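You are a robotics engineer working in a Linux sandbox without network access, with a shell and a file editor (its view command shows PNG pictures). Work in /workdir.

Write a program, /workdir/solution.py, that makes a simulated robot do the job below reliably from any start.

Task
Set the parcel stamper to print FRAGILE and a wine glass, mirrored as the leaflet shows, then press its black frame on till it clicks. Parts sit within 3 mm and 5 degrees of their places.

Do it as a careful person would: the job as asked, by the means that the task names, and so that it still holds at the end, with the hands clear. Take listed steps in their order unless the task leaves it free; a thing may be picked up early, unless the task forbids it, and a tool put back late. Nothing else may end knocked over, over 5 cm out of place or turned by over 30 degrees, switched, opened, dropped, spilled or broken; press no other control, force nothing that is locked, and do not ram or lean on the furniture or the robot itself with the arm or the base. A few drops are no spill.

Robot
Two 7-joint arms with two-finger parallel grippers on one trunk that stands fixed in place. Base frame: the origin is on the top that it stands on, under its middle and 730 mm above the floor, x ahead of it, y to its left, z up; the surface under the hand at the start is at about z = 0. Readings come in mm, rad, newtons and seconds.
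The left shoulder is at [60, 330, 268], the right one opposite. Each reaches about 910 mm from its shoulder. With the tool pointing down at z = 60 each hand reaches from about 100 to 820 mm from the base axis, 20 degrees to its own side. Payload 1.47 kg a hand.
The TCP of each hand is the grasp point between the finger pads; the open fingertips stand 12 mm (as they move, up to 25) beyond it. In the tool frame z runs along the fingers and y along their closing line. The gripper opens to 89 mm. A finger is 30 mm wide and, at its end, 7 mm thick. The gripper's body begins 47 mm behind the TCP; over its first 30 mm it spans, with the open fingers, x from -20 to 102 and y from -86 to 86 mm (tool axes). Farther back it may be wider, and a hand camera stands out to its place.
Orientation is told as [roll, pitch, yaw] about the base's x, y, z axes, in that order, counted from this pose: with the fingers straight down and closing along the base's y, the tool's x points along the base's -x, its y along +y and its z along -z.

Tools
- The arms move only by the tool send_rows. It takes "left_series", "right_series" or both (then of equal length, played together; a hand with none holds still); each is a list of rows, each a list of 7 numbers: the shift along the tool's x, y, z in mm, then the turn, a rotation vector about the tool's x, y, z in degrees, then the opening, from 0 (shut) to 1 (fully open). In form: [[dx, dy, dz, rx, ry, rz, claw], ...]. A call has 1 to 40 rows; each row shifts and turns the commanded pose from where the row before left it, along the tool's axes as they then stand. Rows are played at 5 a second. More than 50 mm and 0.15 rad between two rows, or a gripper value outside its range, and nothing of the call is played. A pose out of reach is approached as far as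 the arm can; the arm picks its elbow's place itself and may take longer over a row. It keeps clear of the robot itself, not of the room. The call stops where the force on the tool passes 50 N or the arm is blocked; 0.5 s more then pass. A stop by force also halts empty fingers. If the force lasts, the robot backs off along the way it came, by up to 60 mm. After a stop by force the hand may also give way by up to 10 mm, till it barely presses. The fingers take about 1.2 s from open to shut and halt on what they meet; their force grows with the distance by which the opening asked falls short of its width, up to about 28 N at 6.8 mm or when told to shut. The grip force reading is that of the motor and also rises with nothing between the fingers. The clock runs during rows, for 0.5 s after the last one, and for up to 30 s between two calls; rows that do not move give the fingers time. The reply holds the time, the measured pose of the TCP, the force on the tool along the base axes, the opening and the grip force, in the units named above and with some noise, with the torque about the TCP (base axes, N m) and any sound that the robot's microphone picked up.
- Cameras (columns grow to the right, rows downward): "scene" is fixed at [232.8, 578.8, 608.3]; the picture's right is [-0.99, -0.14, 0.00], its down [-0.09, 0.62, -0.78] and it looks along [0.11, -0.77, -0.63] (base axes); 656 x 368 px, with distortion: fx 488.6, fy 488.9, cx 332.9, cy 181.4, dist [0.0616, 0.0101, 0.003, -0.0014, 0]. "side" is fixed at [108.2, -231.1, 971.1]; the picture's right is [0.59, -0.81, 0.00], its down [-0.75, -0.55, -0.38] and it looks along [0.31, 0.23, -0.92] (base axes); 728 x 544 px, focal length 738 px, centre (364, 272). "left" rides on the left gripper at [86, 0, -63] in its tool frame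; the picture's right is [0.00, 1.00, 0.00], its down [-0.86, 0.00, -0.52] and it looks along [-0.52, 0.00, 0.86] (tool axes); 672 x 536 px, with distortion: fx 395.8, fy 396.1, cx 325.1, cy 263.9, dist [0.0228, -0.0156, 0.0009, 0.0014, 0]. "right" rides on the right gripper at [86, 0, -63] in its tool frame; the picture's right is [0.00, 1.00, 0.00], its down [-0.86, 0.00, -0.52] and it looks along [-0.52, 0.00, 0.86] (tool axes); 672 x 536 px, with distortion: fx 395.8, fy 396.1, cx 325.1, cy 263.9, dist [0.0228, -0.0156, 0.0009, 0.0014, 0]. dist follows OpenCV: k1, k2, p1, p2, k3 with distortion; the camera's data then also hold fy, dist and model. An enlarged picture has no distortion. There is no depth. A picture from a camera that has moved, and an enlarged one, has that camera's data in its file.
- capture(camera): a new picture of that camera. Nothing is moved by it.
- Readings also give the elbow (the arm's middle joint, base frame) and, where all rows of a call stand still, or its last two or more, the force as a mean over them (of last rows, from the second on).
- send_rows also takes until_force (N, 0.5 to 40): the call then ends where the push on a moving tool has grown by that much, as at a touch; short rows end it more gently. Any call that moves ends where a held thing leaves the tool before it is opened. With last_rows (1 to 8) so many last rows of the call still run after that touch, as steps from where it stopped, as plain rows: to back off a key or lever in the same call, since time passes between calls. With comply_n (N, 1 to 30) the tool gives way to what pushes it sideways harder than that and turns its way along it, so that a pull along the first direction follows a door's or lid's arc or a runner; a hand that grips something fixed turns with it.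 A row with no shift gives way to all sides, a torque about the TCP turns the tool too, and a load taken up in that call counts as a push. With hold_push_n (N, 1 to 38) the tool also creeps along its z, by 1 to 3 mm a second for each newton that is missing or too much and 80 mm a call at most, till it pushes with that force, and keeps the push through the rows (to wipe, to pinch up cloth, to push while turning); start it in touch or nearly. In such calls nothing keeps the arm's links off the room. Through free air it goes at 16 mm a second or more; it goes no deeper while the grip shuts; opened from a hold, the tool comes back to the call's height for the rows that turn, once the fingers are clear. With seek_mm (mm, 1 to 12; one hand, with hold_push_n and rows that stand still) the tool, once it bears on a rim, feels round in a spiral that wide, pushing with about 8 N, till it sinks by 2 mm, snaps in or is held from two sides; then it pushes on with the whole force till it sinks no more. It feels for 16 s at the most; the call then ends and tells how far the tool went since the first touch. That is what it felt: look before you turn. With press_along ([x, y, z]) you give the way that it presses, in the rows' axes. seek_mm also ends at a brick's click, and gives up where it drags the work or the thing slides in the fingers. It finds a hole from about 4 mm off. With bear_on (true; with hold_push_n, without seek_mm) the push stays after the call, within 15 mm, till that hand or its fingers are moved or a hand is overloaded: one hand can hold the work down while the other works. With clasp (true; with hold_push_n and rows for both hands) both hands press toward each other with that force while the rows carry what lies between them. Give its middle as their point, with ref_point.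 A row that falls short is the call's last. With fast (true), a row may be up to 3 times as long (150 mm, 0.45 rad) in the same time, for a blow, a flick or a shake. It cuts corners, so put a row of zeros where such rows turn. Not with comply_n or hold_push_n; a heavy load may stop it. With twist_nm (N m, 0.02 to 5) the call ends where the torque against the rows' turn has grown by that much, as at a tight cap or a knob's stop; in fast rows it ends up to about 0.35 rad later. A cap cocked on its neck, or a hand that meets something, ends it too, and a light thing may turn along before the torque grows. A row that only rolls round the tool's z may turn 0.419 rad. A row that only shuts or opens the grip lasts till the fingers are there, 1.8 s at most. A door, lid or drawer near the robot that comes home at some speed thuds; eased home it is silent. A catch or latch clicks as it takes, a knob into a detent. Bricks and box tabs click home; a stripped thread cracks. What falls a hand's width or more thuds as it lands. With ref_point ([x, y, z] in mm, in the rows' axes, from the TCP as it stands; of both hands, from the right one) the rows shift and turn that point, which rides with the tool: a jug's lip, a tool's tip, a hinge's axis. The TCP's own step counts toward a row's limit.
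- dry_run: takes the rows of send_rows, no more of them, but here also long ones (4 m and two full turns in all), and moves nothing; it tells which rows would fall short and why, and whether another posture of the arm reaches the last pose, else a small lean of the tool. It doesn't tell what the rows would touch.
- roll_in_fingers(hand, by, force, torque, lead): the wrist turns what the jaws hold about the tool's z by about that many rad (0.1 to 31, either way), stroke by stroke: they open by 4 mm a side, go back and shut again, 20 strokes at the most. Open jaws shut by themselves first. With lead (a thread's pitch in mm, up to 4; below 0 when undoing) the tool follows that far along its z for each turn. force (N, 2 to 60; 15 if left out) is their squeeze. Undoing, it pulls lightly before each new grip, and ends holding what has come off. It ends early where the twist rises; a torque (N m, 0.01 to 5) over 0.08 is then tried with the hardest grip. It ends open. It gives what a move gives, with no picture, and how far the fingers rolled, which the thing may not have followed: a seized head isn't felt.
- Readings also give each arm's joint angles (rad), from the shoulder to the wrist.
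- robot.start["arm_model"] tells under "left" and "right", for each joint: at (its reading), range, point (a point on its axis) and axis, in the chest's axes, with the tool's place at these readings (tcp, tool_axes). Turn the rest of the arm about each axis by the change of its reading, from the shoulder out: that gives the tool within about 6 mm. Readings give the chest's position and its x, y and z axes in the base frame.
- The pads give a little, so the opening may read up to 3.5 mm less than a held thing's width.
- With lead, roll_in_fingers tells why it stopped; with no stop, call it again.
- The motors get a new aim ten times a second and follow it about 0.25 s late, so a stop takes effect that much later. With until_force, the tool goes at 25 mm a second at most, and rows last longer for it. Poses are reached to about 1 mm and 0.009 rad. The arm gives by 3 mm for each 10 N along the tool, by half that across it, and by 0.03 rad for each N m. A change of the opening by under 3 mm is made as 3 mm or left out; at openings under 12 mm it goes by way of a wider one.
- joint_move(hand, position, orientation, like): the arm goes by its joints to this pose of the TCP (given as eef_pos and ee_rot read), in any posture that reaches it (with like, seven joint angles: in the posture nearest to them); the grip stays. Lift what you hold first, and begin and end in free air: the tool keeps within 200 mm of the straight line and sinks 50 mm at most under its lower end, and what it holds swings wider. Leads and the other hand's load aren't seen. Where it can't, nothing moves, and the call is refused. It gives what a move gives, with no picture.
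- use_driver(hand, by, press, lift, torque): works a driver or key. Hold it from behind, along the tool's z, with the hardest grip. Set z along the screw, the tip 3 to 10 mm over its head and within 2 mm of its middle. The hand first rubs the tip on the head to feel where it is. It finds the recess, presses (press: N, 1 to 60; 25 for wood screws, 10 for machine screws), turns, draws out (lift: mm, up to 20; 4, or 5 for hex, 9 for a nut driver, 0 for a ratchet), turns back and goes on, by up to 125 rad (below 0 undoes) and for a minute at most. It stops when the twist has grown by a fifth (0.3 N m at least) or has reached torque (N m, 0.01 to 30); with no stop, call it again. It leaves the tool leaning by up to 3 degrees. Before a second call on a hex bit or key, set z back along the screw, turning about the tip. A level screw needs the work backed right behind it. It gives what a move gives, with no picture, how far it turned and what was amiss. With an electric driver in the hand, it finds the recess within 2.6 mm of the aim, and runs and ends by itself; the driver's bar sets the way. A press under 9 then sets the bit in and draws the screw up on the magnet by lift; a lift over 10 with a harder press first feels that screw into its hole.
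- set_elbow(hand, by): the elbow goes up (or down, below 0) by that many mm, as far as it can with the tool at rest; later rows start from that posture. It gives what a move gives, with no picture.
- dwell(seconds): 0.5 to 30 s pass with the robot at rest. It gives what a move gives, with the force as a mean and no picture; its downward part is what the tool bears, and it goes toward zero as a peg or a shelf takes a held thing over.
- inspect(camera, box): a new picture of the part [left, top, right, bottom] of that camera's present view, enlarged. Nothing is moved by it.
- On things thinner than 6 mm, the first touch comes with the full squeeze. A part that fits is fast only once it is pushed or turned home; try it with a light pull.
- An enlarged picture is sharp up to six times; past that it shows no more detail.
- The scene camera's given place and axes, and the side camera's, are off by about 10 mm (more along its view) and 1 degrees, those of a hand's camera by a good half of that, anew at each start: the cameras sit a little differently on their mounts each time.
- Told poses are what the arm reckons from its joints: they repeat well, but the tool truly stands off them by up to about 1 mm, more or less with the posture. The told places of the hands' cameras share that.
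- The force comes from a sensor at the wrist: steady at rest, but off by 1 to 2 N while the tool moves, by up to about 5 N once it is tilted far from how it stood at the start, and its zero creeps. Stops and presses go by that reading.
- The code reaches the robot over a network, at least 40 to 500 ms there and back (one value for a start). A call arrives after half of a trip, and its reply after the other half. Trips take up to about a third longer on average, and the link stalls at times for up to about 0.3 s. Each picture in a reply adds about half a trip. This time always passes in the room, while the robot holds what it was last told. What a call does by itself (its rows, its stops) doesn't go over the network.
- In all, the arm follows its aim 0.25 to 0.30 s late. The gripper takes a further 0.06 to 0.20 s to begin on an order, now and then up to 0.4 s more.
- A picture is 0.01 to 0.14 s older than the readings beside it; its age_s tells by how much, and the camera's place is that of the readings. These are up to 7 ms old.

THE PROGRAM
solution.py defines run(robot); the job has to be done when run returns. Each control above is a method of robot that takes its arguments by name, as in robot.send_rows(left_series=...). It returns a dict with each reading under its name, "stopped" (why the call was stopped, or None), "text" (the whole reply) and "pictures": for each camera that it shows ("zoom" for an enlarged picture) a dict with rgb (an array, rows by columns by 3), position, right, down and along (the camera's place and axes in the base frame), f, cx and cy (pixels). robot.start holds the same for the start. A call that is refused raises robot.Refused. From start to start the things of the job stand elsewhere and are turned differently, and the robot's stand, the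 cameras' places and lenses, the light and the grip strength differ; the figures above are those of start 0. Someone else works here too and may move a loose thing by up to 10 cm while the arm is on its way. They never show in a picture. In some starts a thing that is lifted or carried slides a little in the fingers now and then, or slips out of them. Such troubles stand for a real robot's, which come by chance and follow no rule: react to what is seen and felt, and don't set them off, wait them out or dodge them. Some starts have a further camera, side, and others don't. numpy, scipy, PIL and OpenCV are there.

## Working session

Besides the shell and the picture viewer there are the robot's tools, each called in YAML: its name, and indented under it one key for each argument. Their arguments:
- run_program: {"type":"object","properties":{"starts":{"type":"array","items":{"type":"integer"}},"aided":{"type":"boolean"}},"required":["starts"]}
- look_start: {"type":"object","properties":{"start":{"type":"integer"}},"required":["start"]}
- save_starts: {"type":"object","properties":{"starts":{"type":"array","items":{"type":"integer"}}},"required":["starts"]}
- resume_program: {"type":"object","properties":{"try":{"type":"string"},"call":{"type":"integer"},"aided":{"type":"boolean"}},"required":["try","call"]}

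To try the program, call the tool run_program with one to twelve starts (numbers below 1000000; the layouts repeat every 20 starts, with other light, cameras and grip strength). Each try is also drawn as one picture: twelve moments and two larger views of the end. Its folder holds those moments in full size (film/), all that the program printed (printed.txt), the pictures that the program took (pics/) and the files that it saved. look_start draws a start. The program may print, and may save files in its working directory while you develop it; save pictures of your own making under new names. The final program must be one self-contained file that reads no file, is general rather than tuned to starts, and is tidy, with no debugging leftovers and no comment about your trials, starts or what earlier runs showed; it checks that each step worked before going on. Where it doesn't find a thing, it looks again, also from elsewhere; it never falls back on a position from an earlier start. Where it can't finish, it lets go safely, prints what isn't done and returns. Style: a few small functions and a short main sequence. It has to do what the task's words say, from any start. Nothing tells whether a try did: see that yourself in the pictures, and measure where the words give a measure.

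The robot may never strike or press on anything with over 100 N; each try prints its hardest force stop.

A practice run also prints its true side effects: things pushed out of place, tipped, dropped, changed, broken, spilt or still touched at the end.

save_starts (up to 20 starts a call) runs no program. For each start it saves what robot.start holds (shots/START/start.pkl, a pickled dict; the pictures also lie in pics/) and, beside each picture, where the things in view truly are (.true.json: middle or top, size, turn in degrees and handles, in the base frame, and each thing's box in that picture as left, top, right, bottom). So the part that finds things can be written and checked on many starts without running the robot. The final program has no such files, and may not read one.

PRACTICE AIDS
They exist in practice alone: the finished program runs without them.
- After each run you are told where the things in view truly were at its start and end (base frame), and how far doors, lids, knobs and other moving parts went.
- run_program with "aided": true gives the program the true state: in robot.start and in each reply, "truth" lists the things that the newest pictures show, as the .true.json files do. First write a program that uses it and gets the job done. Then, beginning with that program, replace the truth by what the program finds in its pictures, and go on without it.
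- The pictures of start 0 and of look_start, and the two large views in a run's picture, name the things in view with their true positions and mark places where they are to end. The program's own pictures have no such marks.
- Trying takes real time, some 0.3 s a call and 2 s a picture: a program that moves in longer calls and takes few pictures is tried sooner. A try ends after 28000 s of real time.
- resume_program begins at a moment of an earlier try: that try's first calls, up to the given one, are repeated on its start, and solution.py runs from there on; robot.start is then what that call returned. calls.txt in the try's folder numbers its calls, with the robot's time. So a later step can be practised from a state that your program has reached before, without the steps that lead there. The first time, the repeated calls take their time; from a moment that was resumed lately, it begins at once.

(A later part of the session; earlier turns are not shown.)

```bash
cd /workdir; wc -l src/*.py dev/*.py; cat src/a_geometry.py src/b_shapes.py
```

```text
   44 src/a_geometry.py
   81 src/b_shapes.py
  182 src/c_vision.py
  155 src/d_hand.py
  174 src/e_bench.py
  131 src/f_handling.py
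  100 src/g_job.py
    6 dev/build.py
   10 dev/calls.py
   15 dev/col.py
   62 dev/dbg.py
   41 dev/dims.py
   62 dev/lib0.py
   57 dev/meas.py
   32 dev/meas2.py
   23 dev/meas3.py
   33 dev/meas4.py
   31 dev/meas5.py
   12 dev/meas6.py
   11 dev/mont.py
    4 dev/showlog.py
    8 dev/summ.py
    7 dev/summ2.py
   18 dev/t1.py
   20 dev/t2.py
   15 dev/v.py
   14 dev/x1.py
   22 dev/x2.py
 1370 total
import itertools

import cv2
import numpy as np
from scipy.optimize import least_squares
from scipy.spatial.transform import Rotation

inv, norm = np.linalg.inv, np.linalg.norm


# ---------------------------------------------------------------- poses (4 x 4, mm and degrees)

def pose(x=0, y=0, z=0, rx=0, ry=0, rz=0):
    """A shift and a rotation vector as a matrix."""
    return placed((x, y, z), Rotation.from_rotvec((rx, ry, rz), degrees=True).as_matrix())


def placed(position, axes):
    matrix = np.eye(4)
    matrix[:3, :3], matrix[:3, 3] = axes, position
    return matrix


def numbers(matrix):
    """The inverse of pose()."""
    return np.r_[matrix[:3, 3], Rotation.from_matrix(matrix[:3, :3]).as_rotvec(degrees=True)]


def carried(matrix, points):
    return np.asarray(points, float) @ matrix[:3, :3].T + matrix[:3, 3]


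def heading(vector):
    return np.degrees(np.arctan2(vector[1], vector[0]))


def lean(matrix):
    """The angle between a pose's z and straight up."""
    return np.degrees(np.arccos(np.clip(matrix[2, 2], -1, 1)))


def differs(a, b, mm, degrees):
    change = numbers(inv(a) @ b)
    return norm(change[:3]) > mm or norm(change[3:]) > degrees


# ---------------------------------------------------------------- the parts

WOOD, RED, BLACK, HOLLOW, GREEN = range(5)


def slab(material, *levels, at=(0, 0)):
    """A convex piece through rectangles (z, width, length), listed from the bottom up."""
    signs = ((-1, -1), (1, -1), (1, 1), (-1, 1))
    return material, np.array([[(at[0] + i * w / 2, at[1] + j * l / 2, z) for i, j in signs] for z, w, l in levels])


class Shape:
    """Convex pieces, and points with directions along all of their edges."""

    def __init__(self, spacing, *pieces):
        self.pieces, self.corners = pieces, np.vstack([rings.reshape(-1, 3) for _, rings in pieces])
        samples = []
        for material, rings in pieces:
            for starts, ends in ((rings, np.roll(rings, 1, 1)), (rings[:-1], rings[1:])):
                for a, b in zip(starts.reshape(-1, 3), ends.reshape(-1, 3)):
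                    count = int(norm(b - a) / spacing)
                    samples += [(*(a + (b - a) * (k + 1) / (count + 1)), *(b - a) / norm(b - a), material)
                                for k in range(count)]
        samples = np.array(samples)
        self.points, self.tangents, self.materials = samples[:, :3], samples[:, 3:6], samples[:, 6].astype(int)


BOARD_TOP, HOLDER_HEIGHT, POCKET_DEPTH = 6, 26, 12
TEXT = ["F", "R", "A", "G", "I", "L", "E", "glass"]
POCKETS = [73.5 - 21 * k for k in range(8)]
BLOCK = Shape(1.3, slab(WOOD, (0, 16, 26), (1, 17.9, 27.9), (11, 17.9, 27.9)),
              slab(WOOD, (11, 17.9, 21.9), (25.5, 17.9, 21.9), (26.7, 15.7, 19.7)),
              slab(RED, (26.7, 15.65, 19.6), (27.6, 15.65, 19.6)))
PAD = Shape(1, BLOCK.pieces[2])
HOLDER = Shape(3, slab(WOOD, (0, 192, 44), (HOLDER_HEIGHT, 192, 44)),
               *(slab(HOLLOW, (HOLDER_HEIGHT, 18.8, 28.8), at=(x, 0)) for x in POCKETS))
FRAME = Shape(3, *(slab(BLACK, (0.3, 192, 9.9), (10.7, 192, 9.9), at=(0, y)) for y in (-17.05, 17.05)),
              *(slab(BLACK, (0.3, 11.5, 44), (10.7, 11.5, 44), at=(x, 0)) for x in (-90.25, 90.25)))
STOPS = Shape(3, *(slab(WOOD, (0, 36, 25), (12, 36, 25), at=(x, y)) for x in (-89, 89) for y in (-19.5, 19.5)))
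STAND = Shape(9, slab(GREEN, (0, 700, 290), at=(0, 10)), *STOPS.pieces, *HOLDER.pieces)
SEATS = {name: pose(x, 0, HOLDER_HEIGHT - POCKET_DEPTH) for name, x in zip(TEXT, POCKETS)}
SEATS["frame"] = pose(z=HOLDER_HEIGHT)
FILLED = [Shape(2, HOLDER.pieces[0], *HOLDER.pieces[1 + count:],
                *((m, carried(SEATS[name], rings)) for name in TEXT[:count] for m, rings in BLOCK.pieces[1:]))
          for count in range(9)]  # the holder with so many blocks in it
LEAFLET = np.array([(x, y, z) for x in (-290, 290) for y, z in ((200, 0), (340, 260), (400, 0))])
LOOSE, LOOSE_BLOCK = np.array([10, 10, 10, 2, 2, 4]), np.array([6, 6, 6, 10, 10, 10])  # how far a guess may be off


def arc(x, y, rx, ry, first, last):
    return [(x + rx * np.cos(a), y + ry * np.sin(a)) for a in np.radians(np.linspace(first, last, 16))]


# The raised signs as seen from above (mirrored): the middle lines of their strokes.
SIGNS = {
    "F": [[(-3, 6.3), (2.8, 6.3), (2.8, -6.5)], [(2.8, 0.4), (-3, 0.4)]],
    "R": [[(4.6, -6.5), (4.6, 6.3), *arc(1.3, 3.1, 3.1, 3.2, 90, 270), (4.6, -0.1)], [(0.4, -0.5), (-4, -6.7)]],
    "A": [[(-5.6, -6.7), (0, 6.5), (5.6, -6.7)], [(-3.8, -2.1), (3.8, -2.1)]],
    "G": [[*arc(-0.7, 0, 6.2, 6.4, 132, -135), (-5.3, -1.1), (-2.3, -1.1)]],
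    "I": [[(0, 6.5), (0, -6.5)]],
    "L": [[(3.2, 6.5), (3.2, -6.3), (-3.4, -6.3)]],
    "E": [[(-3.2, 6.3), (3, 6.3), (3, -6.3), (-3.2, -6.3)], [(3, 0), (-3, 0)]],
    "glass": [[(0, -7.3), (0, 0), (-1.8, 0.3), (-3.8, 3.2), (-3.6, 6.6), (3.6, 6.6), (3.8, 3.2), (1.8, 0.3), (0, 0)],
              [(-2, 4.2), (2, 4.2), (2, 2.2), (-2, 2.2)], [(-2.8, -7.3), (2.8, -7.3)]],
    "O": [arc(0, 0, 6.4, 6.4, 0, 360)],
    "P": [[(3.3, -6.5), (3.3, 6.3), *arc(-0.2, 3.1, 3.3, 3.2, 90, 270), (3.3, -0.1)]],
    "T": [[(-5.2, 6.3), (5.2, 6.3)], [(0, 6.3), (0, -6.5)]],
}


def resting(shape, turn):
    """The turned shape with its middle over the origin and its lowest corner at z = 0."""
    corners = carried(turn, shape.corners)
    return pose(*-corners.mean(0)[:2], -corners[:, 2].min()) @ turn


# How a block may be found: standing, leaning, lying on either kind of side, or on its head.
ATTITUDES = [[resting(BLOCK, pose(rz=yaw) @ pose(rx=rx, ry=ry)) for yaw in range(0, 360, 12)]
             for rx, ry in ((0, 0), (20, 0), (0, 20), (14, 14), (-14, 14), (45, 0), (0, 45), (0, 90), (101, 0), (180, 0))]
```

```bash
cd /workdir; cat src/c_vision.py src/d_hand.py
```

```text
# ---------------------------------------------------------------- seeing

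def told_place(shot):
    return placed(shot["position"], np.column_stack([shot["right"], shot["down"], shot["along"]]))


def tint(rgb):
    """Red and blue against green, on a log scale: this hardly changes with the shade."""
    logs = np.log(cv2.GaussianBlur(rgb.astype(np.float32), (0, 0), 1) + 4)
    return logs[..., [0, 2]] - logs[..., [1]]


class Picture:
    """An undistorted picture, its camera, and for each pixel how well each material fits it."""

    def __init__(self, shot, mount_error, cast):
        self.camera = told_place(shot) @ mount_error
        self.f, self.centre = shot["f"], np.array([shot["cx"], shot["cy"]])
        self.rgb = cv2.GaussianBlur(shot["rgb"].astype(np.float32), (0, 0), 0.8)
        r, b = np.moveaxis(tint(shot["rgb"]) - np.float32(cast), -1, 0)
        red, warm, green = np.clip([(r + 0.6 * b - 0.15) / 0.16, (r - b - 0.15) / 0.2, (-r - 0.5 * b - 0.1) / 0.16], 0, 1)
        shade = -2 * np.log(self.rgb[..., 0] + 4)
        dark = np.clip(2 - 1.6 * self.rgb[..., 1] / np.median(self.rgb[..., 1]), 0.5, 1)
        self.maps = np.dstack([warm * (1 - red), red, (1 - warm) * (1 - green) * dark, shade, green * (1 - warm)])
        self.hidden = np.zeros(self.rgb.shape[:2], np.uint8)

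    def pixels(self, points):
        local = (points - self.camera[:3, 3]) @ self.camera[:3, :3]
        return local[..., :2] / np.maximum(local[..., 2:], 1) * self.f + self.centre

    def point(self, pixel, z):
        """Where the ray through a pixel is at the height z."""
        ray = self.camera[:3, :3] @ np.append((pixel - self.centre) / self.f, 1)
        return self.camera[:3, 3] + ray * (z - self.camera[2, 3]) / ray[2]

    def scale(self, point):
        """Pixels to the millimetre."""
        return self.f / max((point - self.camera[:3, 3]) @ self.camera[:3, 2], 1)

    def hide(self, corners, margin=1.0):
        """Leave what a convex thing covers out of every later fit."""
        hull = cv2.convexHull(np.int32(self.pixels(corners)))
        cv2.fillConvexPoly(self.hidden, hull, 1)
        cv2.polylines(self.hidden, [hull], True, 1, int(2 * margin * self.scale(corners.mean(0))) + 1)

    def cover(self, shape, where):
        for _, rings in shape.pieces:
            self.hide(carried(where, rings.reshape(-1, 3)))

    def outlines(self, shape, where):
        """The pieces' materials and corner pixels, the hindmost first."""
        eye = carried(inv(where), self.camera[:3, 3])[2]
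        pieces = sorted(shape.pieces, key=lambda piece: -abs(piece[1][..., 2].mean() - eye))
        return [(material, self.pixels(carried(where, rings.reshape(-1, 3)))) for material, rings in pieces]


def paint(outlines, size, zoom=1, corner=0):
    labels = np.full(size, -1, np.int8)
    for material, pixels in outlines:
        hull = cv2.convexHull(np.int32(np.clip(pixels * zoom - corner, -5e3, 5e3) * 16))
        cv2.fillConvexPoly(labels, hull, material, shift=4)
    return labels


def sampled(image, pixels):
    pixels = np.float32(pixels)
    return cv2.remap(image, pixels[..., 0], pixels[..., 1], cv2.INTER_LINEAR, borderMode=cv2.BORDER_REPLICATE)


def search(shape, guesses, picture, reach, grain=1.0):
    """Slide each guess sideways by up to reach; return (agreement of the colours, pose), the best first."""
    zoom = 1 / (grain * picture.scale(guesses[0][:3, 3]))
    materials = sorted({material for material, _ in shape.pieces} - {HOLLOW})
    maps = (2 * picture.maps[..., materials] - 1) * (1 - picture.hidden[..., None])
    maps = cv2.resize(maps, None, fx=zoom, fy=zoom, interpolation=cv2.INTER_AREA)
    reach, results = int(reach / grain), []
    for guess in guesses:
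        outlines = [(m, pixels) for m, pixels in picture.outlines(shape, guess) if m != HOLLOW]
        middle = carried(guess, shape.corners.mean(0))
        pixels = np.vstack([pixels for _, pixels in outlines]) * zoom
        corner = np.floor(pixels.min(0)) - 3
        size = np.int32(np.clip(pixels.max(0) - corner + 4, 1, 400))
        labels = paint(outlines, size[::-1], zoom, corner + (1 - zoom) / 2)
        masks = [np.float32(labels == material) for material in materials]
        weights = np.dstack([2 * mask - cv2.dilate(mask, np.ones((5, 5))) for mask in masks])
        window = cv2.warpAffine(maps, np.c_[np.eye(2), reach - corner], tuple(size + 2 * reach))
        _, score, _, at = cv2.minMaxLoc(cv2.matchTemplate(window, weights, cv2.TM_CCORR))
        moved = picture.point(picture.pixels(middle) + (np.array(at) - reach) / zoom, middle[2])
        results.append((score / (np.abs(weights).sum() + 1), pose(*(moved - middle)) @ guess))
    return sorted(results, key=lambda result: -result[0])


def find_edges(shape, where, picture, reach):
    """For the outline points in view: their indices, the edge pixels found within reach, normals and strengths."""
    points = carried(where, shape.points)
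    pixels = picture.pixels(points)
    along = picture.pixels(points + shape.tangents @ where[:3, :3].T) - pixels
    along /= norm(along, axis=1, keepdims=True) + 1e-9
    normals = along[:, ::-1] * (1, -1)
    size = picture.rgb.shape[:2]
    labels = paint(picture.outlines(shape, where), size)
    inside = ((pixels > 4) & (pixels < np.array(size[::-1]) - 5)).all(1)
    behind, ahead = (tuple(np.int32(np.round(pixels + k * normals) * inside[:, None]).T[::-1]) for k in (-1.6, 1.6))
    inside &= picture.hidden[behind] == 0
    behind, ahead = labels[behind] == shape.materials, labels[ahead] == shape.materials
    chosen = np.flatnonzero(inside & (behind != ahead))
    if len(chosen) == 0:
        return chosen, pixels[:0], normals[:0], np.zeros(0)
    pixels, along, normals = pixels[chosen], along[chosen], (normals * np.where(behind, 1, -1)[:, None])[chosen]
    reach = int(2 * max(reach * picture.scale(points.mean(0)), 1.5))
    steps = np.arange(-reach - 5, reach + 6) / 2
    lines = [pixels[:, None] + steps[:, None] * normals[:, None] + k * along[:, None] for k in (-1.5, 0, 1.5)]
    colours = sum(sampled(picture.rgb, line) for line in lines) / 3
    fits = sum(sampled(picture.maps, line) for line in lines)[np.arange(len(chosen)), :, shape.materials[chosen]] / 3
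    change = np.clip(2 * (fits[:, :-10] - fits[:, 10:]), 0, 1)
    slope = norm(colours[:, 6:-4] - colours[:, 4:-6], axis=2)
    peaks = (slope[:, 1:-1] >= slope[:, :-2]) & (slope[:, 1:-1] > slope[:, 2:])
    merit = peaks * (change * np.sqrt(slope))[:, 1:-1] * (1 - 0.4 * (np.arange(1 - reach, reach) / reach) ** 2)
    rows, best = np.arange(len(chosen)), merit.argmax(1) + 1
    a, b, c = (slope[rows, best + k] for k in (-1, 0, 1))
    offsets = (best - reach + np.clip((a - c) / np.minimum(2 * (a + c) - 4 * b, -1e-6), -0.5, 0.5)) / 2
    return chosen, pixels + offsets[:, None] * normals, normals, np.clip(merit.max(1) / 2, 0, 1)


def refine(shape, guess, picture, freedom, reaches=(2.5, 1.5, 0.8, 0.4)):
    """Fit the outline to the picture's edges. freedom: how far each of the six numbers may be off.

    Returns the share of the outline that lies on an edge, and the pose."""
    middle = pose(*shape.corners.mean(0))
    scale, change, share = picture.scale(guess[:3, 3]), np.zeros(6), 0.0

    def moved(change):
        return guess @ middle @ pose(*(change * freedom)) @ inv(middle)

    def misses(change):
        return ((picture.pixels(carried(moved(change), shape.points[chosen])) - found) * normals).sum(1) / scale

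    for reach in reaches:
        chosen, found, normals, strength = find_edges(shape, moved(change), picture, reach)
        if len(chosen) < 12:
            return 0.0, guess
        for _ in range(3):
            weights = strength / np.sqrt(1 + (misses(change) / (0.35 * reach)) ** 2) / (0.7 * reach)
            slopes = np.column_stack([misses(change + 1e-3 * unit) - misses(change) for unit in np.eye(6)]) / 1e-3
            change = change - np.linalg.lstsq(np.vstack([slopes * weights[:, None], np.eye(6)]),
                                              np.r_[misses(change) * weights, change], rcond=None)[0]
        share = np.mean((strength > 0.3) & (np.abs(misses(change)) < max(0.25, 0.8 / scale)))
    return share, moved(change)


def best_fit(shape, families, picture, reach, freedom, grain=1.0):
    """Refine the best guess of the most promising families. Returns (quality from 0 to 1, pose)."""
    found = sorted((search(shape, family, picture, reach, grain)[0] for family in families), key=lambda f: -f[0])
    fits = [refine(shape, where, picture, freedom, grain * np.array([2.5, 2, 1.5, 0.8, 0.4])) for _, where in found[:4]]
    fits = [(share + search(shape, [where], picture, 0, grain)[0][0] / 2, where) for share, where in fits]
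    quality, where = max(fits, key=lambda fit: fit[0])
    return quality / 1.5, where


def sign_template(strokes):
    image = np.zeros((200, 160), np.float32)
    cv2.polylines(image, [np.int32(np.array(stroke) * 10 + (80, 100)) for stroke in strokes], False, 1, 28)
    return cv2.GaussianBlur(cv2.resize(image, (32, 40), interpolation=cv2.INTER_AREA), (0, 0), 1)[2:-2, 2:-2]


TEMPLATES = {name: sign_template(strokes) for name, strokes in SIGNS.items()}


def read_sign(where, picture):
    """The name of the sign on a block (None if it can't be read) and its pose with y toward the sign's top."""
    x, y = np.meshgrid(np.arange(-7.75, 8, 0.5), np.arange(-9.75, 10, 0.5))
    points = carried(where, np.dstack([x, y, np.full_like(x, 28.8)]))
    toward = picture.camera[:3, 3] - points[20, 16]
    if toward @ where[:3, 2] < 0.45 * norm(toward):
        return None, where
    face = -cv2.GaussianBlur(sampled(picture.rgb[..., 0], picture.pixels(points)), (0, 0), 0.8)
    scores = sorted((cv2.matchTemplate(np.rot90(face, turn // 90).copy(), template, cv2.TM_CCOEFF_NORMED).max(), name, turn)
                    for name, template in TEMPLATES.items() for turn in (0, 180))
    score, name, turn = scores[-1]
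    return (name, where @ pose(rz=turn)) if score > 0.7 else (None, where)


# ---------------------------------------------------------------- the hand

DOWN = pose(ry=180)  # the tool's axes when its orientation reads zero
OPEN, CRUISE = 88.8, 65  # the widest gap; the height that all of the hand and its load keep on their way


def fingertip(gap):
    return np.interp(gap, (32, 50, OPEN), (25, 22.8, 12.5))


def hand_boxes(gap):
    """Low and high corners of boxes around half a hand (y > 0): finger, knuckle, body, camera and wrist."""
    tip, y = fingertip(gap), gap / 2
    return np.array([[(-15, y, -30), (15, y + 7, tip)], [(-15, y, -30), (15, y + 14, tip - 13)],
                     [(-15, y, -40), (15, y + 30, -12)], [(-15, y, -50), (15, y + 42, -30)],
                     [(-20, 0, -90), (20, min(y + 52, 86), -44)], [(20, 0, -90), (108, 24, -42)],
                     [(-57, 0, -300), (57, 60, -86)]])


def box_corners(boxes):
    """The eight corners of each box and of its mirror image."""
    corners = np.array([list(itertools.product(*box.T)) for box in boxes])
    return np.concatenate([corners, corners * (1, -1, 1)])


def between(start, end, twist):
    """Poses from start to end that turn by twist degrees about the vertical on the way."""
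    swing = numbers(pose(rz=-twist) @ end @ inv(start))[3:]
    count = int(max(norm(end[:3, 3] - start[:3, 3]) / 80, np.hypot(twist, norm(swing)) / 16)) + 1
    return [placed(start[:3, 3] * (1 - t) + end[:3, 3] * t, (pose(rz=twist * t) @ pose(0, 0, 0, *swing * t) @ start)[:3, :3])
            for t in np.linspace(0, 1, count + 1)]


class Hand:
    """One arm with its gripper and camera. load is (shape, pose in the tool frame) of what it holds."""

    def __init__(self, robot, side):
        self.robot, self.side = robot, side
        self.shoulder = np.array([60, 330 if side == "left" else -330, 268])
        self.opening, self.load, self.sounds = OPEN, None, ""
        self.note(robot.start)
        self.aim = self.tool
        self.mount = inv(self.tool) @ told_place(robot.start["pictures"][side])
        self.mount_error, self.cast = np.eye(4), np.zeros(2)

    def note(self, reply):
        position, turn, self.gap, joints, force = (reply[f"{self.side}_{name}"] for name in (
            "eef_pos", "ee_rot", "finger_gap", "joint angles", "contact_force"))
        self.tool = placed(position, Rotation.from_euler("xyz", turn).as_matrix()) @ DOWN
        self.wrist, self.push, self.stopped = np.degrees(joints[6]), force[2], reply["stopped"]
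        self.sounds += str(reply.get("heard", ""))

    def series(self, steps):
        return {f"{self.side}_series": [[*map(float, numbers(step)), self.opening / OPEN] for step in steps]}

    def play(self, steps, **options):
        """Send steps as rows, and keep track of the pose that the arm aims at."""
        for first in range(0, len(steps), 40):
            self.note(self.robot.send_rows(**self.series(steps[first:first + 40]), **options))
            for step in steps[first:first + 40]:
                self.aim = self.aim @ step
            trust = 1 if self.stopped or differs(self.aim, self.tool, 2, 1) else 0.4
            self.aim = self.aim @ pose(*numbers(inv(self.aim) @ self.tool) * trust)
            if self.stopped:
                return False
        return True

    def move(self, *waypoints, stride=40, **options):
        """Go straight from one pose to the next. Tells whether the tool arrived."""
        poses = [self.aim]
        for waypoint in waypoints:
            start, change = poses[-1], numbers(inv(poses[-1]) @ waypoint)
            count = int(max(norm(change[:3]) / stride, norm(change[3:]) / 8.2)) + 1
            poses += [start @ pose(*change * (k + 1) / count) for k in range(count)]
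        steps = [inv(a) @ b for a, b in zip(poses, poses[1:])]
        return self.play(steps, **options) and not differs(self.tool, poses[-1], 4, 2)

    def grip(self, opening):
        self.opening = opening
        self.play([np.eye(4)])

    def raised(self, tool, bench):
        """The pose, lifted until the hand and its load are well above everything."""
        corners = box_corners(hand_boxes(self.gap)).reshape(-1, 3)
        if self.load:
            corners = np.vstack([corners, carried(self.load[1], self.load[0].corners)])
        corners = carried(tool, corners)
        return pose(z=max(0, (np.maximum(bench.ground(corners) + 20, CRUISE) - corners[:, 2]).max())) @ tool

    def holds(self):
        if self.gap < 12:
            self.load = None
        return self.load is not None

    def twists(self, target):
        """The two ways round to the target as (the last joint's likely angle, turn about the vertical), best first."""
        turn = Rotation.from_matrix((target @ inv(self.aim))[:3, :3]).as_quat()
        twist = (2 * heading(turn[[3, 2]]) + 180) % 360 - 180
        sweep = heading(target[:3, 3] - self.shoulder) - heading(self.aim[:3, 3] - self.shoulder)
        return sorted((abs(self.wrist + sweep - t), t) for t in (twist, twist - np.copysign(360, twist)))

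    def route(self, target, bench):
        """Waypoints at cruising height to above the target, or None if the arm can't get there."""
        for _, twist in self.twists(target):
            poses = [self.aim, *(self.raised(tool, bench) for tool in between(self.aim, target, twist)), target]
            trial = self.robot.dry_run(**self.series(inv(a) @ b for a, b in zip(poses, poses[1:])))
            if "every row is in reach" in trial["text"]:
                return poses[1:-1]
        return None

    def travel(self, target, bench):
        """Go up, across and down to the target, but not below cruising height. Tells whether it got there."""
        target = self.raised(target, bench)
        route = self.route(target, bench) or self.home(bench) and self.route(target, bench)
        if route and differs(self.aim, route[0], 1, 1) and not self.move(route[0]):
            return False
        return bool(route) and self.move(*route[1:])

    def home(self, bench):
        """Go by the joints to look down on the holder. This also brings the elbow back up."""
        if bench.holder is None:
            return False
        target = self.viewpoint(carried(bench.holder, (0, 0, HOLDER_HEIGHT)), 270, -90, 0)
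        self.move(pose(z=max(0, 190 - self.aim[2, 3])) @ self.raised(self.aim, bench))
        like = [np.radians(heading(target[:3, 3] - self.shoulder)), -0.3, 0, 2.4, 0, 0.9, -0.9]
        turn = Rotation.from_matrix((target @ DOWN)[:3, :3]).as_euler("xyz")
        self.note(self.robot.joint_move(hand=self.side, position=target[:3, 3].tolist(), orientation=turn.tolist(), like=like))
        self.aim = self.tool if differs(self.tool, target, 3, 2) else target
        return self.aim is target

    def viewpoint(self, point, distance, yaw, slant):
        """The tool's pose that shows a point clear of the fingers, seen slant degrees off the vertical."""
        tool = pose(rz=yaw) @ pose(ry=21 - slant) @ DOWN
        return pose(*point - carried(tool @ self.mount @ pose(rx=10), (0, 0, distance))) @ tool

    def shoot(self, point=None, radius=0):
        """An undistorted shot of the whole view, or of so many millimetres around a point."""
        size, box = np.array([672, 536]), [0, 0, 672, 536]
        if point is not None:
            local = carried(inv(self.tool @ self.mount @ self.mount_error), point)
            half = size / 2 * min(radius * 396 / abs(local[2]) / 268, 1)
            middle = np.clip(local[:2] / local[2] * 396 + (325, 264), half, size - half)
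            box = [int(edge) for edge in (*middle - half, *middle + half)]
        reply = self.robot.inspect(camera=self.side, box=box)
        return reply["pictures"]["zoom"]

    def look(self, point=None, radius=0, depth=30):
        """A picture in which the fingers are hidden, to the given depth from their faces toward the camera."""
        picture, boxes = Picture(self.shoot(point, radius), self.mount_error, self.cast), hand_boxes(self.gap)[:3]
        boxes[:, 0, 0] = boxes[:, 1, 0] - depth
        for corners in box_corners(boxes):
            picture.hide(carried(self.tool, corners), 0.2)
        return picture
```

```bash
cd /workdir; cat src/e_bench.py
```

```text
# ---------------------------------------------------------------- what stands where

class Unfinished(Exception):
    """The job can't be carried on."""


class Bench:
    """The holder's pose, how many blocks are in it, and (shape, pose) of each loose thing by its name."""

    def __init__(self):
        self.holder, self.count, self.things = None, 0, {}

    def along(self, point):
        return carried(inv(self.holder), point)[0]

    def ground(self, points):
        """The height of the table, the board or the leaflet that leans behind it."""
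        if self.holder is None:
            return np.zeros(len(points))
        x, y, _ = carried(inv(self.holder), points).T
        return np.maximum(BOARD_TOP * ((abs(x) < 350) & (abs(y - 10) < 145)), np.minimum((y - 168) / 0.56, 270))

    def others(self, name=None):
        loose = [thing for other, thing in self.things.items() if other != name]
        return [(FILLED[self.count], self.holder), (STOPS, self.holder), *loose]

    def mask(self, picture, name=None):
        """Hide all that is known but the named thing."""
        for shape, where in self.others(name):
            picture.cover(shape, where)
        return picture


def find_holder(hand, bench):
    """Look down on the table for the green board with the holder on it; the board also tells the colour cast."""
    for y in (-150, 100, -400):
        middle = np.array([350, y, BOARD_TOP])
        hand.travel(hand.viewpoint(middle, 420, -90, 0), bench)
        shot = hand.shoot()
        tints = tint(shot["rgb"]).reshape(-1, 2)
        hand.cast = np.median(tints[tints[:, 0] < np.percentile(tints[:, 0], 10) + 0.08], 0) - (-0.26, -0.17)
        picture = Picture(shot, hand.mount_error, hand.cast)
        where = search(STAND, [pose(*middle, rz=yaw) for yaw in range(-150, -29, 5)], picture, 240, 4)[0][1]
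        quality, where = best_fit(HOLDER, [[where @ pose(rz=turn) for turn in range(-6, 7, 2)]], picture, 30, LOOSE, 2)
        if quality > 0.4:
            return shot, where
    raise Unfinished("the holder wasn't found")


def solve_mount(sightings, holder):
    """The error of the camera's mount and the holder's pose that explain where each shot shows the holder."""
    def poses(values):
        return pose(*values[:6]), pose(*values[6:8], BOARD_TOP, rz=values[8])

    def misses(values):
        error, where = poses(values)
        rays = [carried(p, HOLDER.corners[:8]) for shot, seen in sightings for p in (inv(told_place(shot) @ error) @ where, seen)]
        slopes = np.array([ray[:, :2] / ray[:, 2:] for ray in rays])
        return np.r_[300 * (slopes[::2] - slopes[1::2]).ravel(), values[:6] / (8, 8, 8, 0.8, 0.8, 0.8)]

    return poses(least_squares(misses, np.r_[np.zeros(6), holder[:2, 3], heading(holder[:, 0])], loss="soft_l1").x)


def calibrate(hand, bench):
    """Find the holder, then look at it from all sides to learn how the camera really sits on the hand."""
    shot, where = find_holder(hand, bench)
    shots, sightings = [shot], [(shot, inv(told_place(shot)) @ where)]
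    hand.mount_error, bench.holder = solve_mount(sightings, where)
    for along, distance, yaw, slant in ((0, 200, 0, 25), (45, 190, -90, 25), (0, 220, -180, 20), (-45, 190, -270, 25)):
        if hand.travel(hand.viewpoint(carried(bench.holder, (along, 0, HOLDER_HEIGHT)), distance, yaw, slant), bench):
            shots.append(hand.shoot())
            picture = Picture(shots[-1], hand.mount_error, hand.cast)
            _, where = best_fit(HOLDER, [[bench.holder]], picture, 30, LOOSE, 2)
            sightings.append((shots[-1], inv(picture.camera) @ refine(HOLDER, where, picture, LOOSE)[1]))
            hand.mount_error, bench.holder = solve_mount(sightings, bench.holder)
    pictures = [Picture(shot, hand.mount_error, hand.cast) for shot in shots]
    fits = [refine(HOLDER, bench.holder, picture, LOOSE / 4) for picture in pictures]
    sightings = [(shot, inv(p.camera) @ where) for shot, p, (share, where) in zip(shots, pictures, fits) if share > 0.3]
    if len(sightings) < 3:
        raise Unfinished("the holder couldn't be measured")
    hand.mount_error, bench.holder = solve_mount(sightings, bench.holder)


def strays(picture):
    """Places of wooden things of about a block's size in the part of a picture that isn't hidden."""
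    scale = picture.scale(picture.point(picture.centre, 20))
    wood, red = (picture.maps[..., material] * (1 - picture.hidden) for material in (WOOD, RED))
    _, labels, stats, _ = cv2.connectedComponentsWithStats(np.uint8(wood + red > 0.5))
    wood = (wood + red / 2 * cv2.dilate(wood, np.ones((int(16 * scale),) * 2))) * (stats[labels, 4] < 7000 * scale ** 2)
    density = cv2.GaussianBlur(wood, (0, 0), 7 * scale)
    while density.max() > 0.35:
        pixel = cv2.minMaxLoc(density)[3]
        cv2.circle(density, pixel, int(22 * scale), 0, -1)
        yield picture.point(np.array(pixel), 20)


def settled(shape, where, picture, bench):
    """Slide a fit along the line of sight until it rests on the ground, and level it if it is nearly level."""
    middle = carried(where, shape.corners.mean(0))
    if lean(where) < 6:
        where = pose(*middle, rz=heading(where[:, 0])) @ pose(*-shape.corners.mean(0))
    corners = carried(where, shape.corners)
    excess = (corners[:, 2] - np.minimum(bench.ground(corners), BOARD_TOP)).min()
    return pose(*picture.point(picture.pixels(middle), middle[2] - excess) - middle) @ where if excess < 10 else where


def identify(hand, bench, spot):
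    """Fit a block at a spot and read its sign; one that can't be read gets a number. Returns that name."""
    picture = hand.look(spot, 32)
    guesses = [[pose(*spot[:2], BOARD_TOP) @ attitude for attitude in family] for family in ATTITUDES]
    quality, where = best_fit(BLOCK, guesses, bench.mask(picture), 14, LOOSE_BLOCK)
    if quality < 0.55:
        return None
    name, where = read_sign(where, picture)
    name = name or next(number for number in itertools.count() if number not in bench.things)
    bench.things[name] = BLOCK, settled(BLOCK, where, picture, bench)
    return name


def read_aslant(hand, bench, number):
    """Look at an unread block from the side that its sign faces."""
    where = bench.things[number][1]
    pad = carried(where, (0, 0, 24))
    for aside in (0, 35, -35):
        if hand.travel(hand.viewpoint(pad, 190, heading(-where[:, 2]) + aside, 48), bench):
            picture = hand.look(pad, 32)
            name, seen = read_sign(best_fit(BLOCK, [[where]], picture, 8, LOOSE_BLOCK / 2)[1], picture)
            if name:
                del bench.things[number]
                bench.things[name] = BLOCK, settled(BLOCK, seen, picture, bench)
                return


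def spot_frame(bench, picture, middle):
    where = search(FRAME, [pose(*middle, rz=yaw) for yaw in range(0, 180, 5)], picture, 220, 3)[0][1]
    quality, where = best_fit(FRAME, [[where @ pose(rz=turn) for turn in range(-4, 5, 2)]], picture, 12, LOOSE, 1.5)
    if quality > 0.55:
        bench.things["frame"] = FRAME, settled(FRAME, where, picture, bench)


def survey(hand, bench, along):
    """Look down on a stretch of the board: forget what has gone from there, and note what is new."""
    middle = carried(bench.holder, (along, 0, 0))
    if not hand.travel(hand.viewpoint(middle, 400, -90, 0), bench):
        return
    picture = hand.look()
    for name, (shape, where) in list(bench.things.items()):
        if abs(bench.along(where[:3, 3]) - along) < 140 and search(shape, [where], picture, 3)[0][0] < 0.3:
            del bench.things[name]
    bench.mask(picture).hide(carried(bench.holder, LEAFLET))
    if "frame" not in bench.things:
        spot_frame(bench, picture, middle)
    names = []
    for spot in strays(picture):
        x, y, _ = carried(inv(bench.holder), spot)
        blocks = [carried(where, (0, 0, 14)) for shape, where in bench.things.values() if shape is BLOCK]
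        if abs(x - along) < 145 and -260 < y < 185 and all(norm(block - spot) > 17 for block in blocks):
            names.append(identify(hand, bench, spot))
    for number in (name for name in names if isinstance(name, int)):
        read_aslant(hand, bench, number)


def find(hand, bench, name, near):
    """Look for a thing, first near a place, then all along the board. A lying block that can't be read may be it."""
    for along in (np.clip(bench.along(near), -330, 330), 0, 265, -265, 130, -130, 380, -380):
        if name not in bench.things:
            survey(hand, bench, along)
    unread = [number for number, (_, where) in bench.things.items() if isinstance(number, int) and lean(where) > 45]
    if name in TEXT and name not in bench.things and unread:
        bench.things[name] = bench.things.pop(unread[0])
    if name not in bench.things:
        raise Unfinished(f"{name} wasn't found")
```

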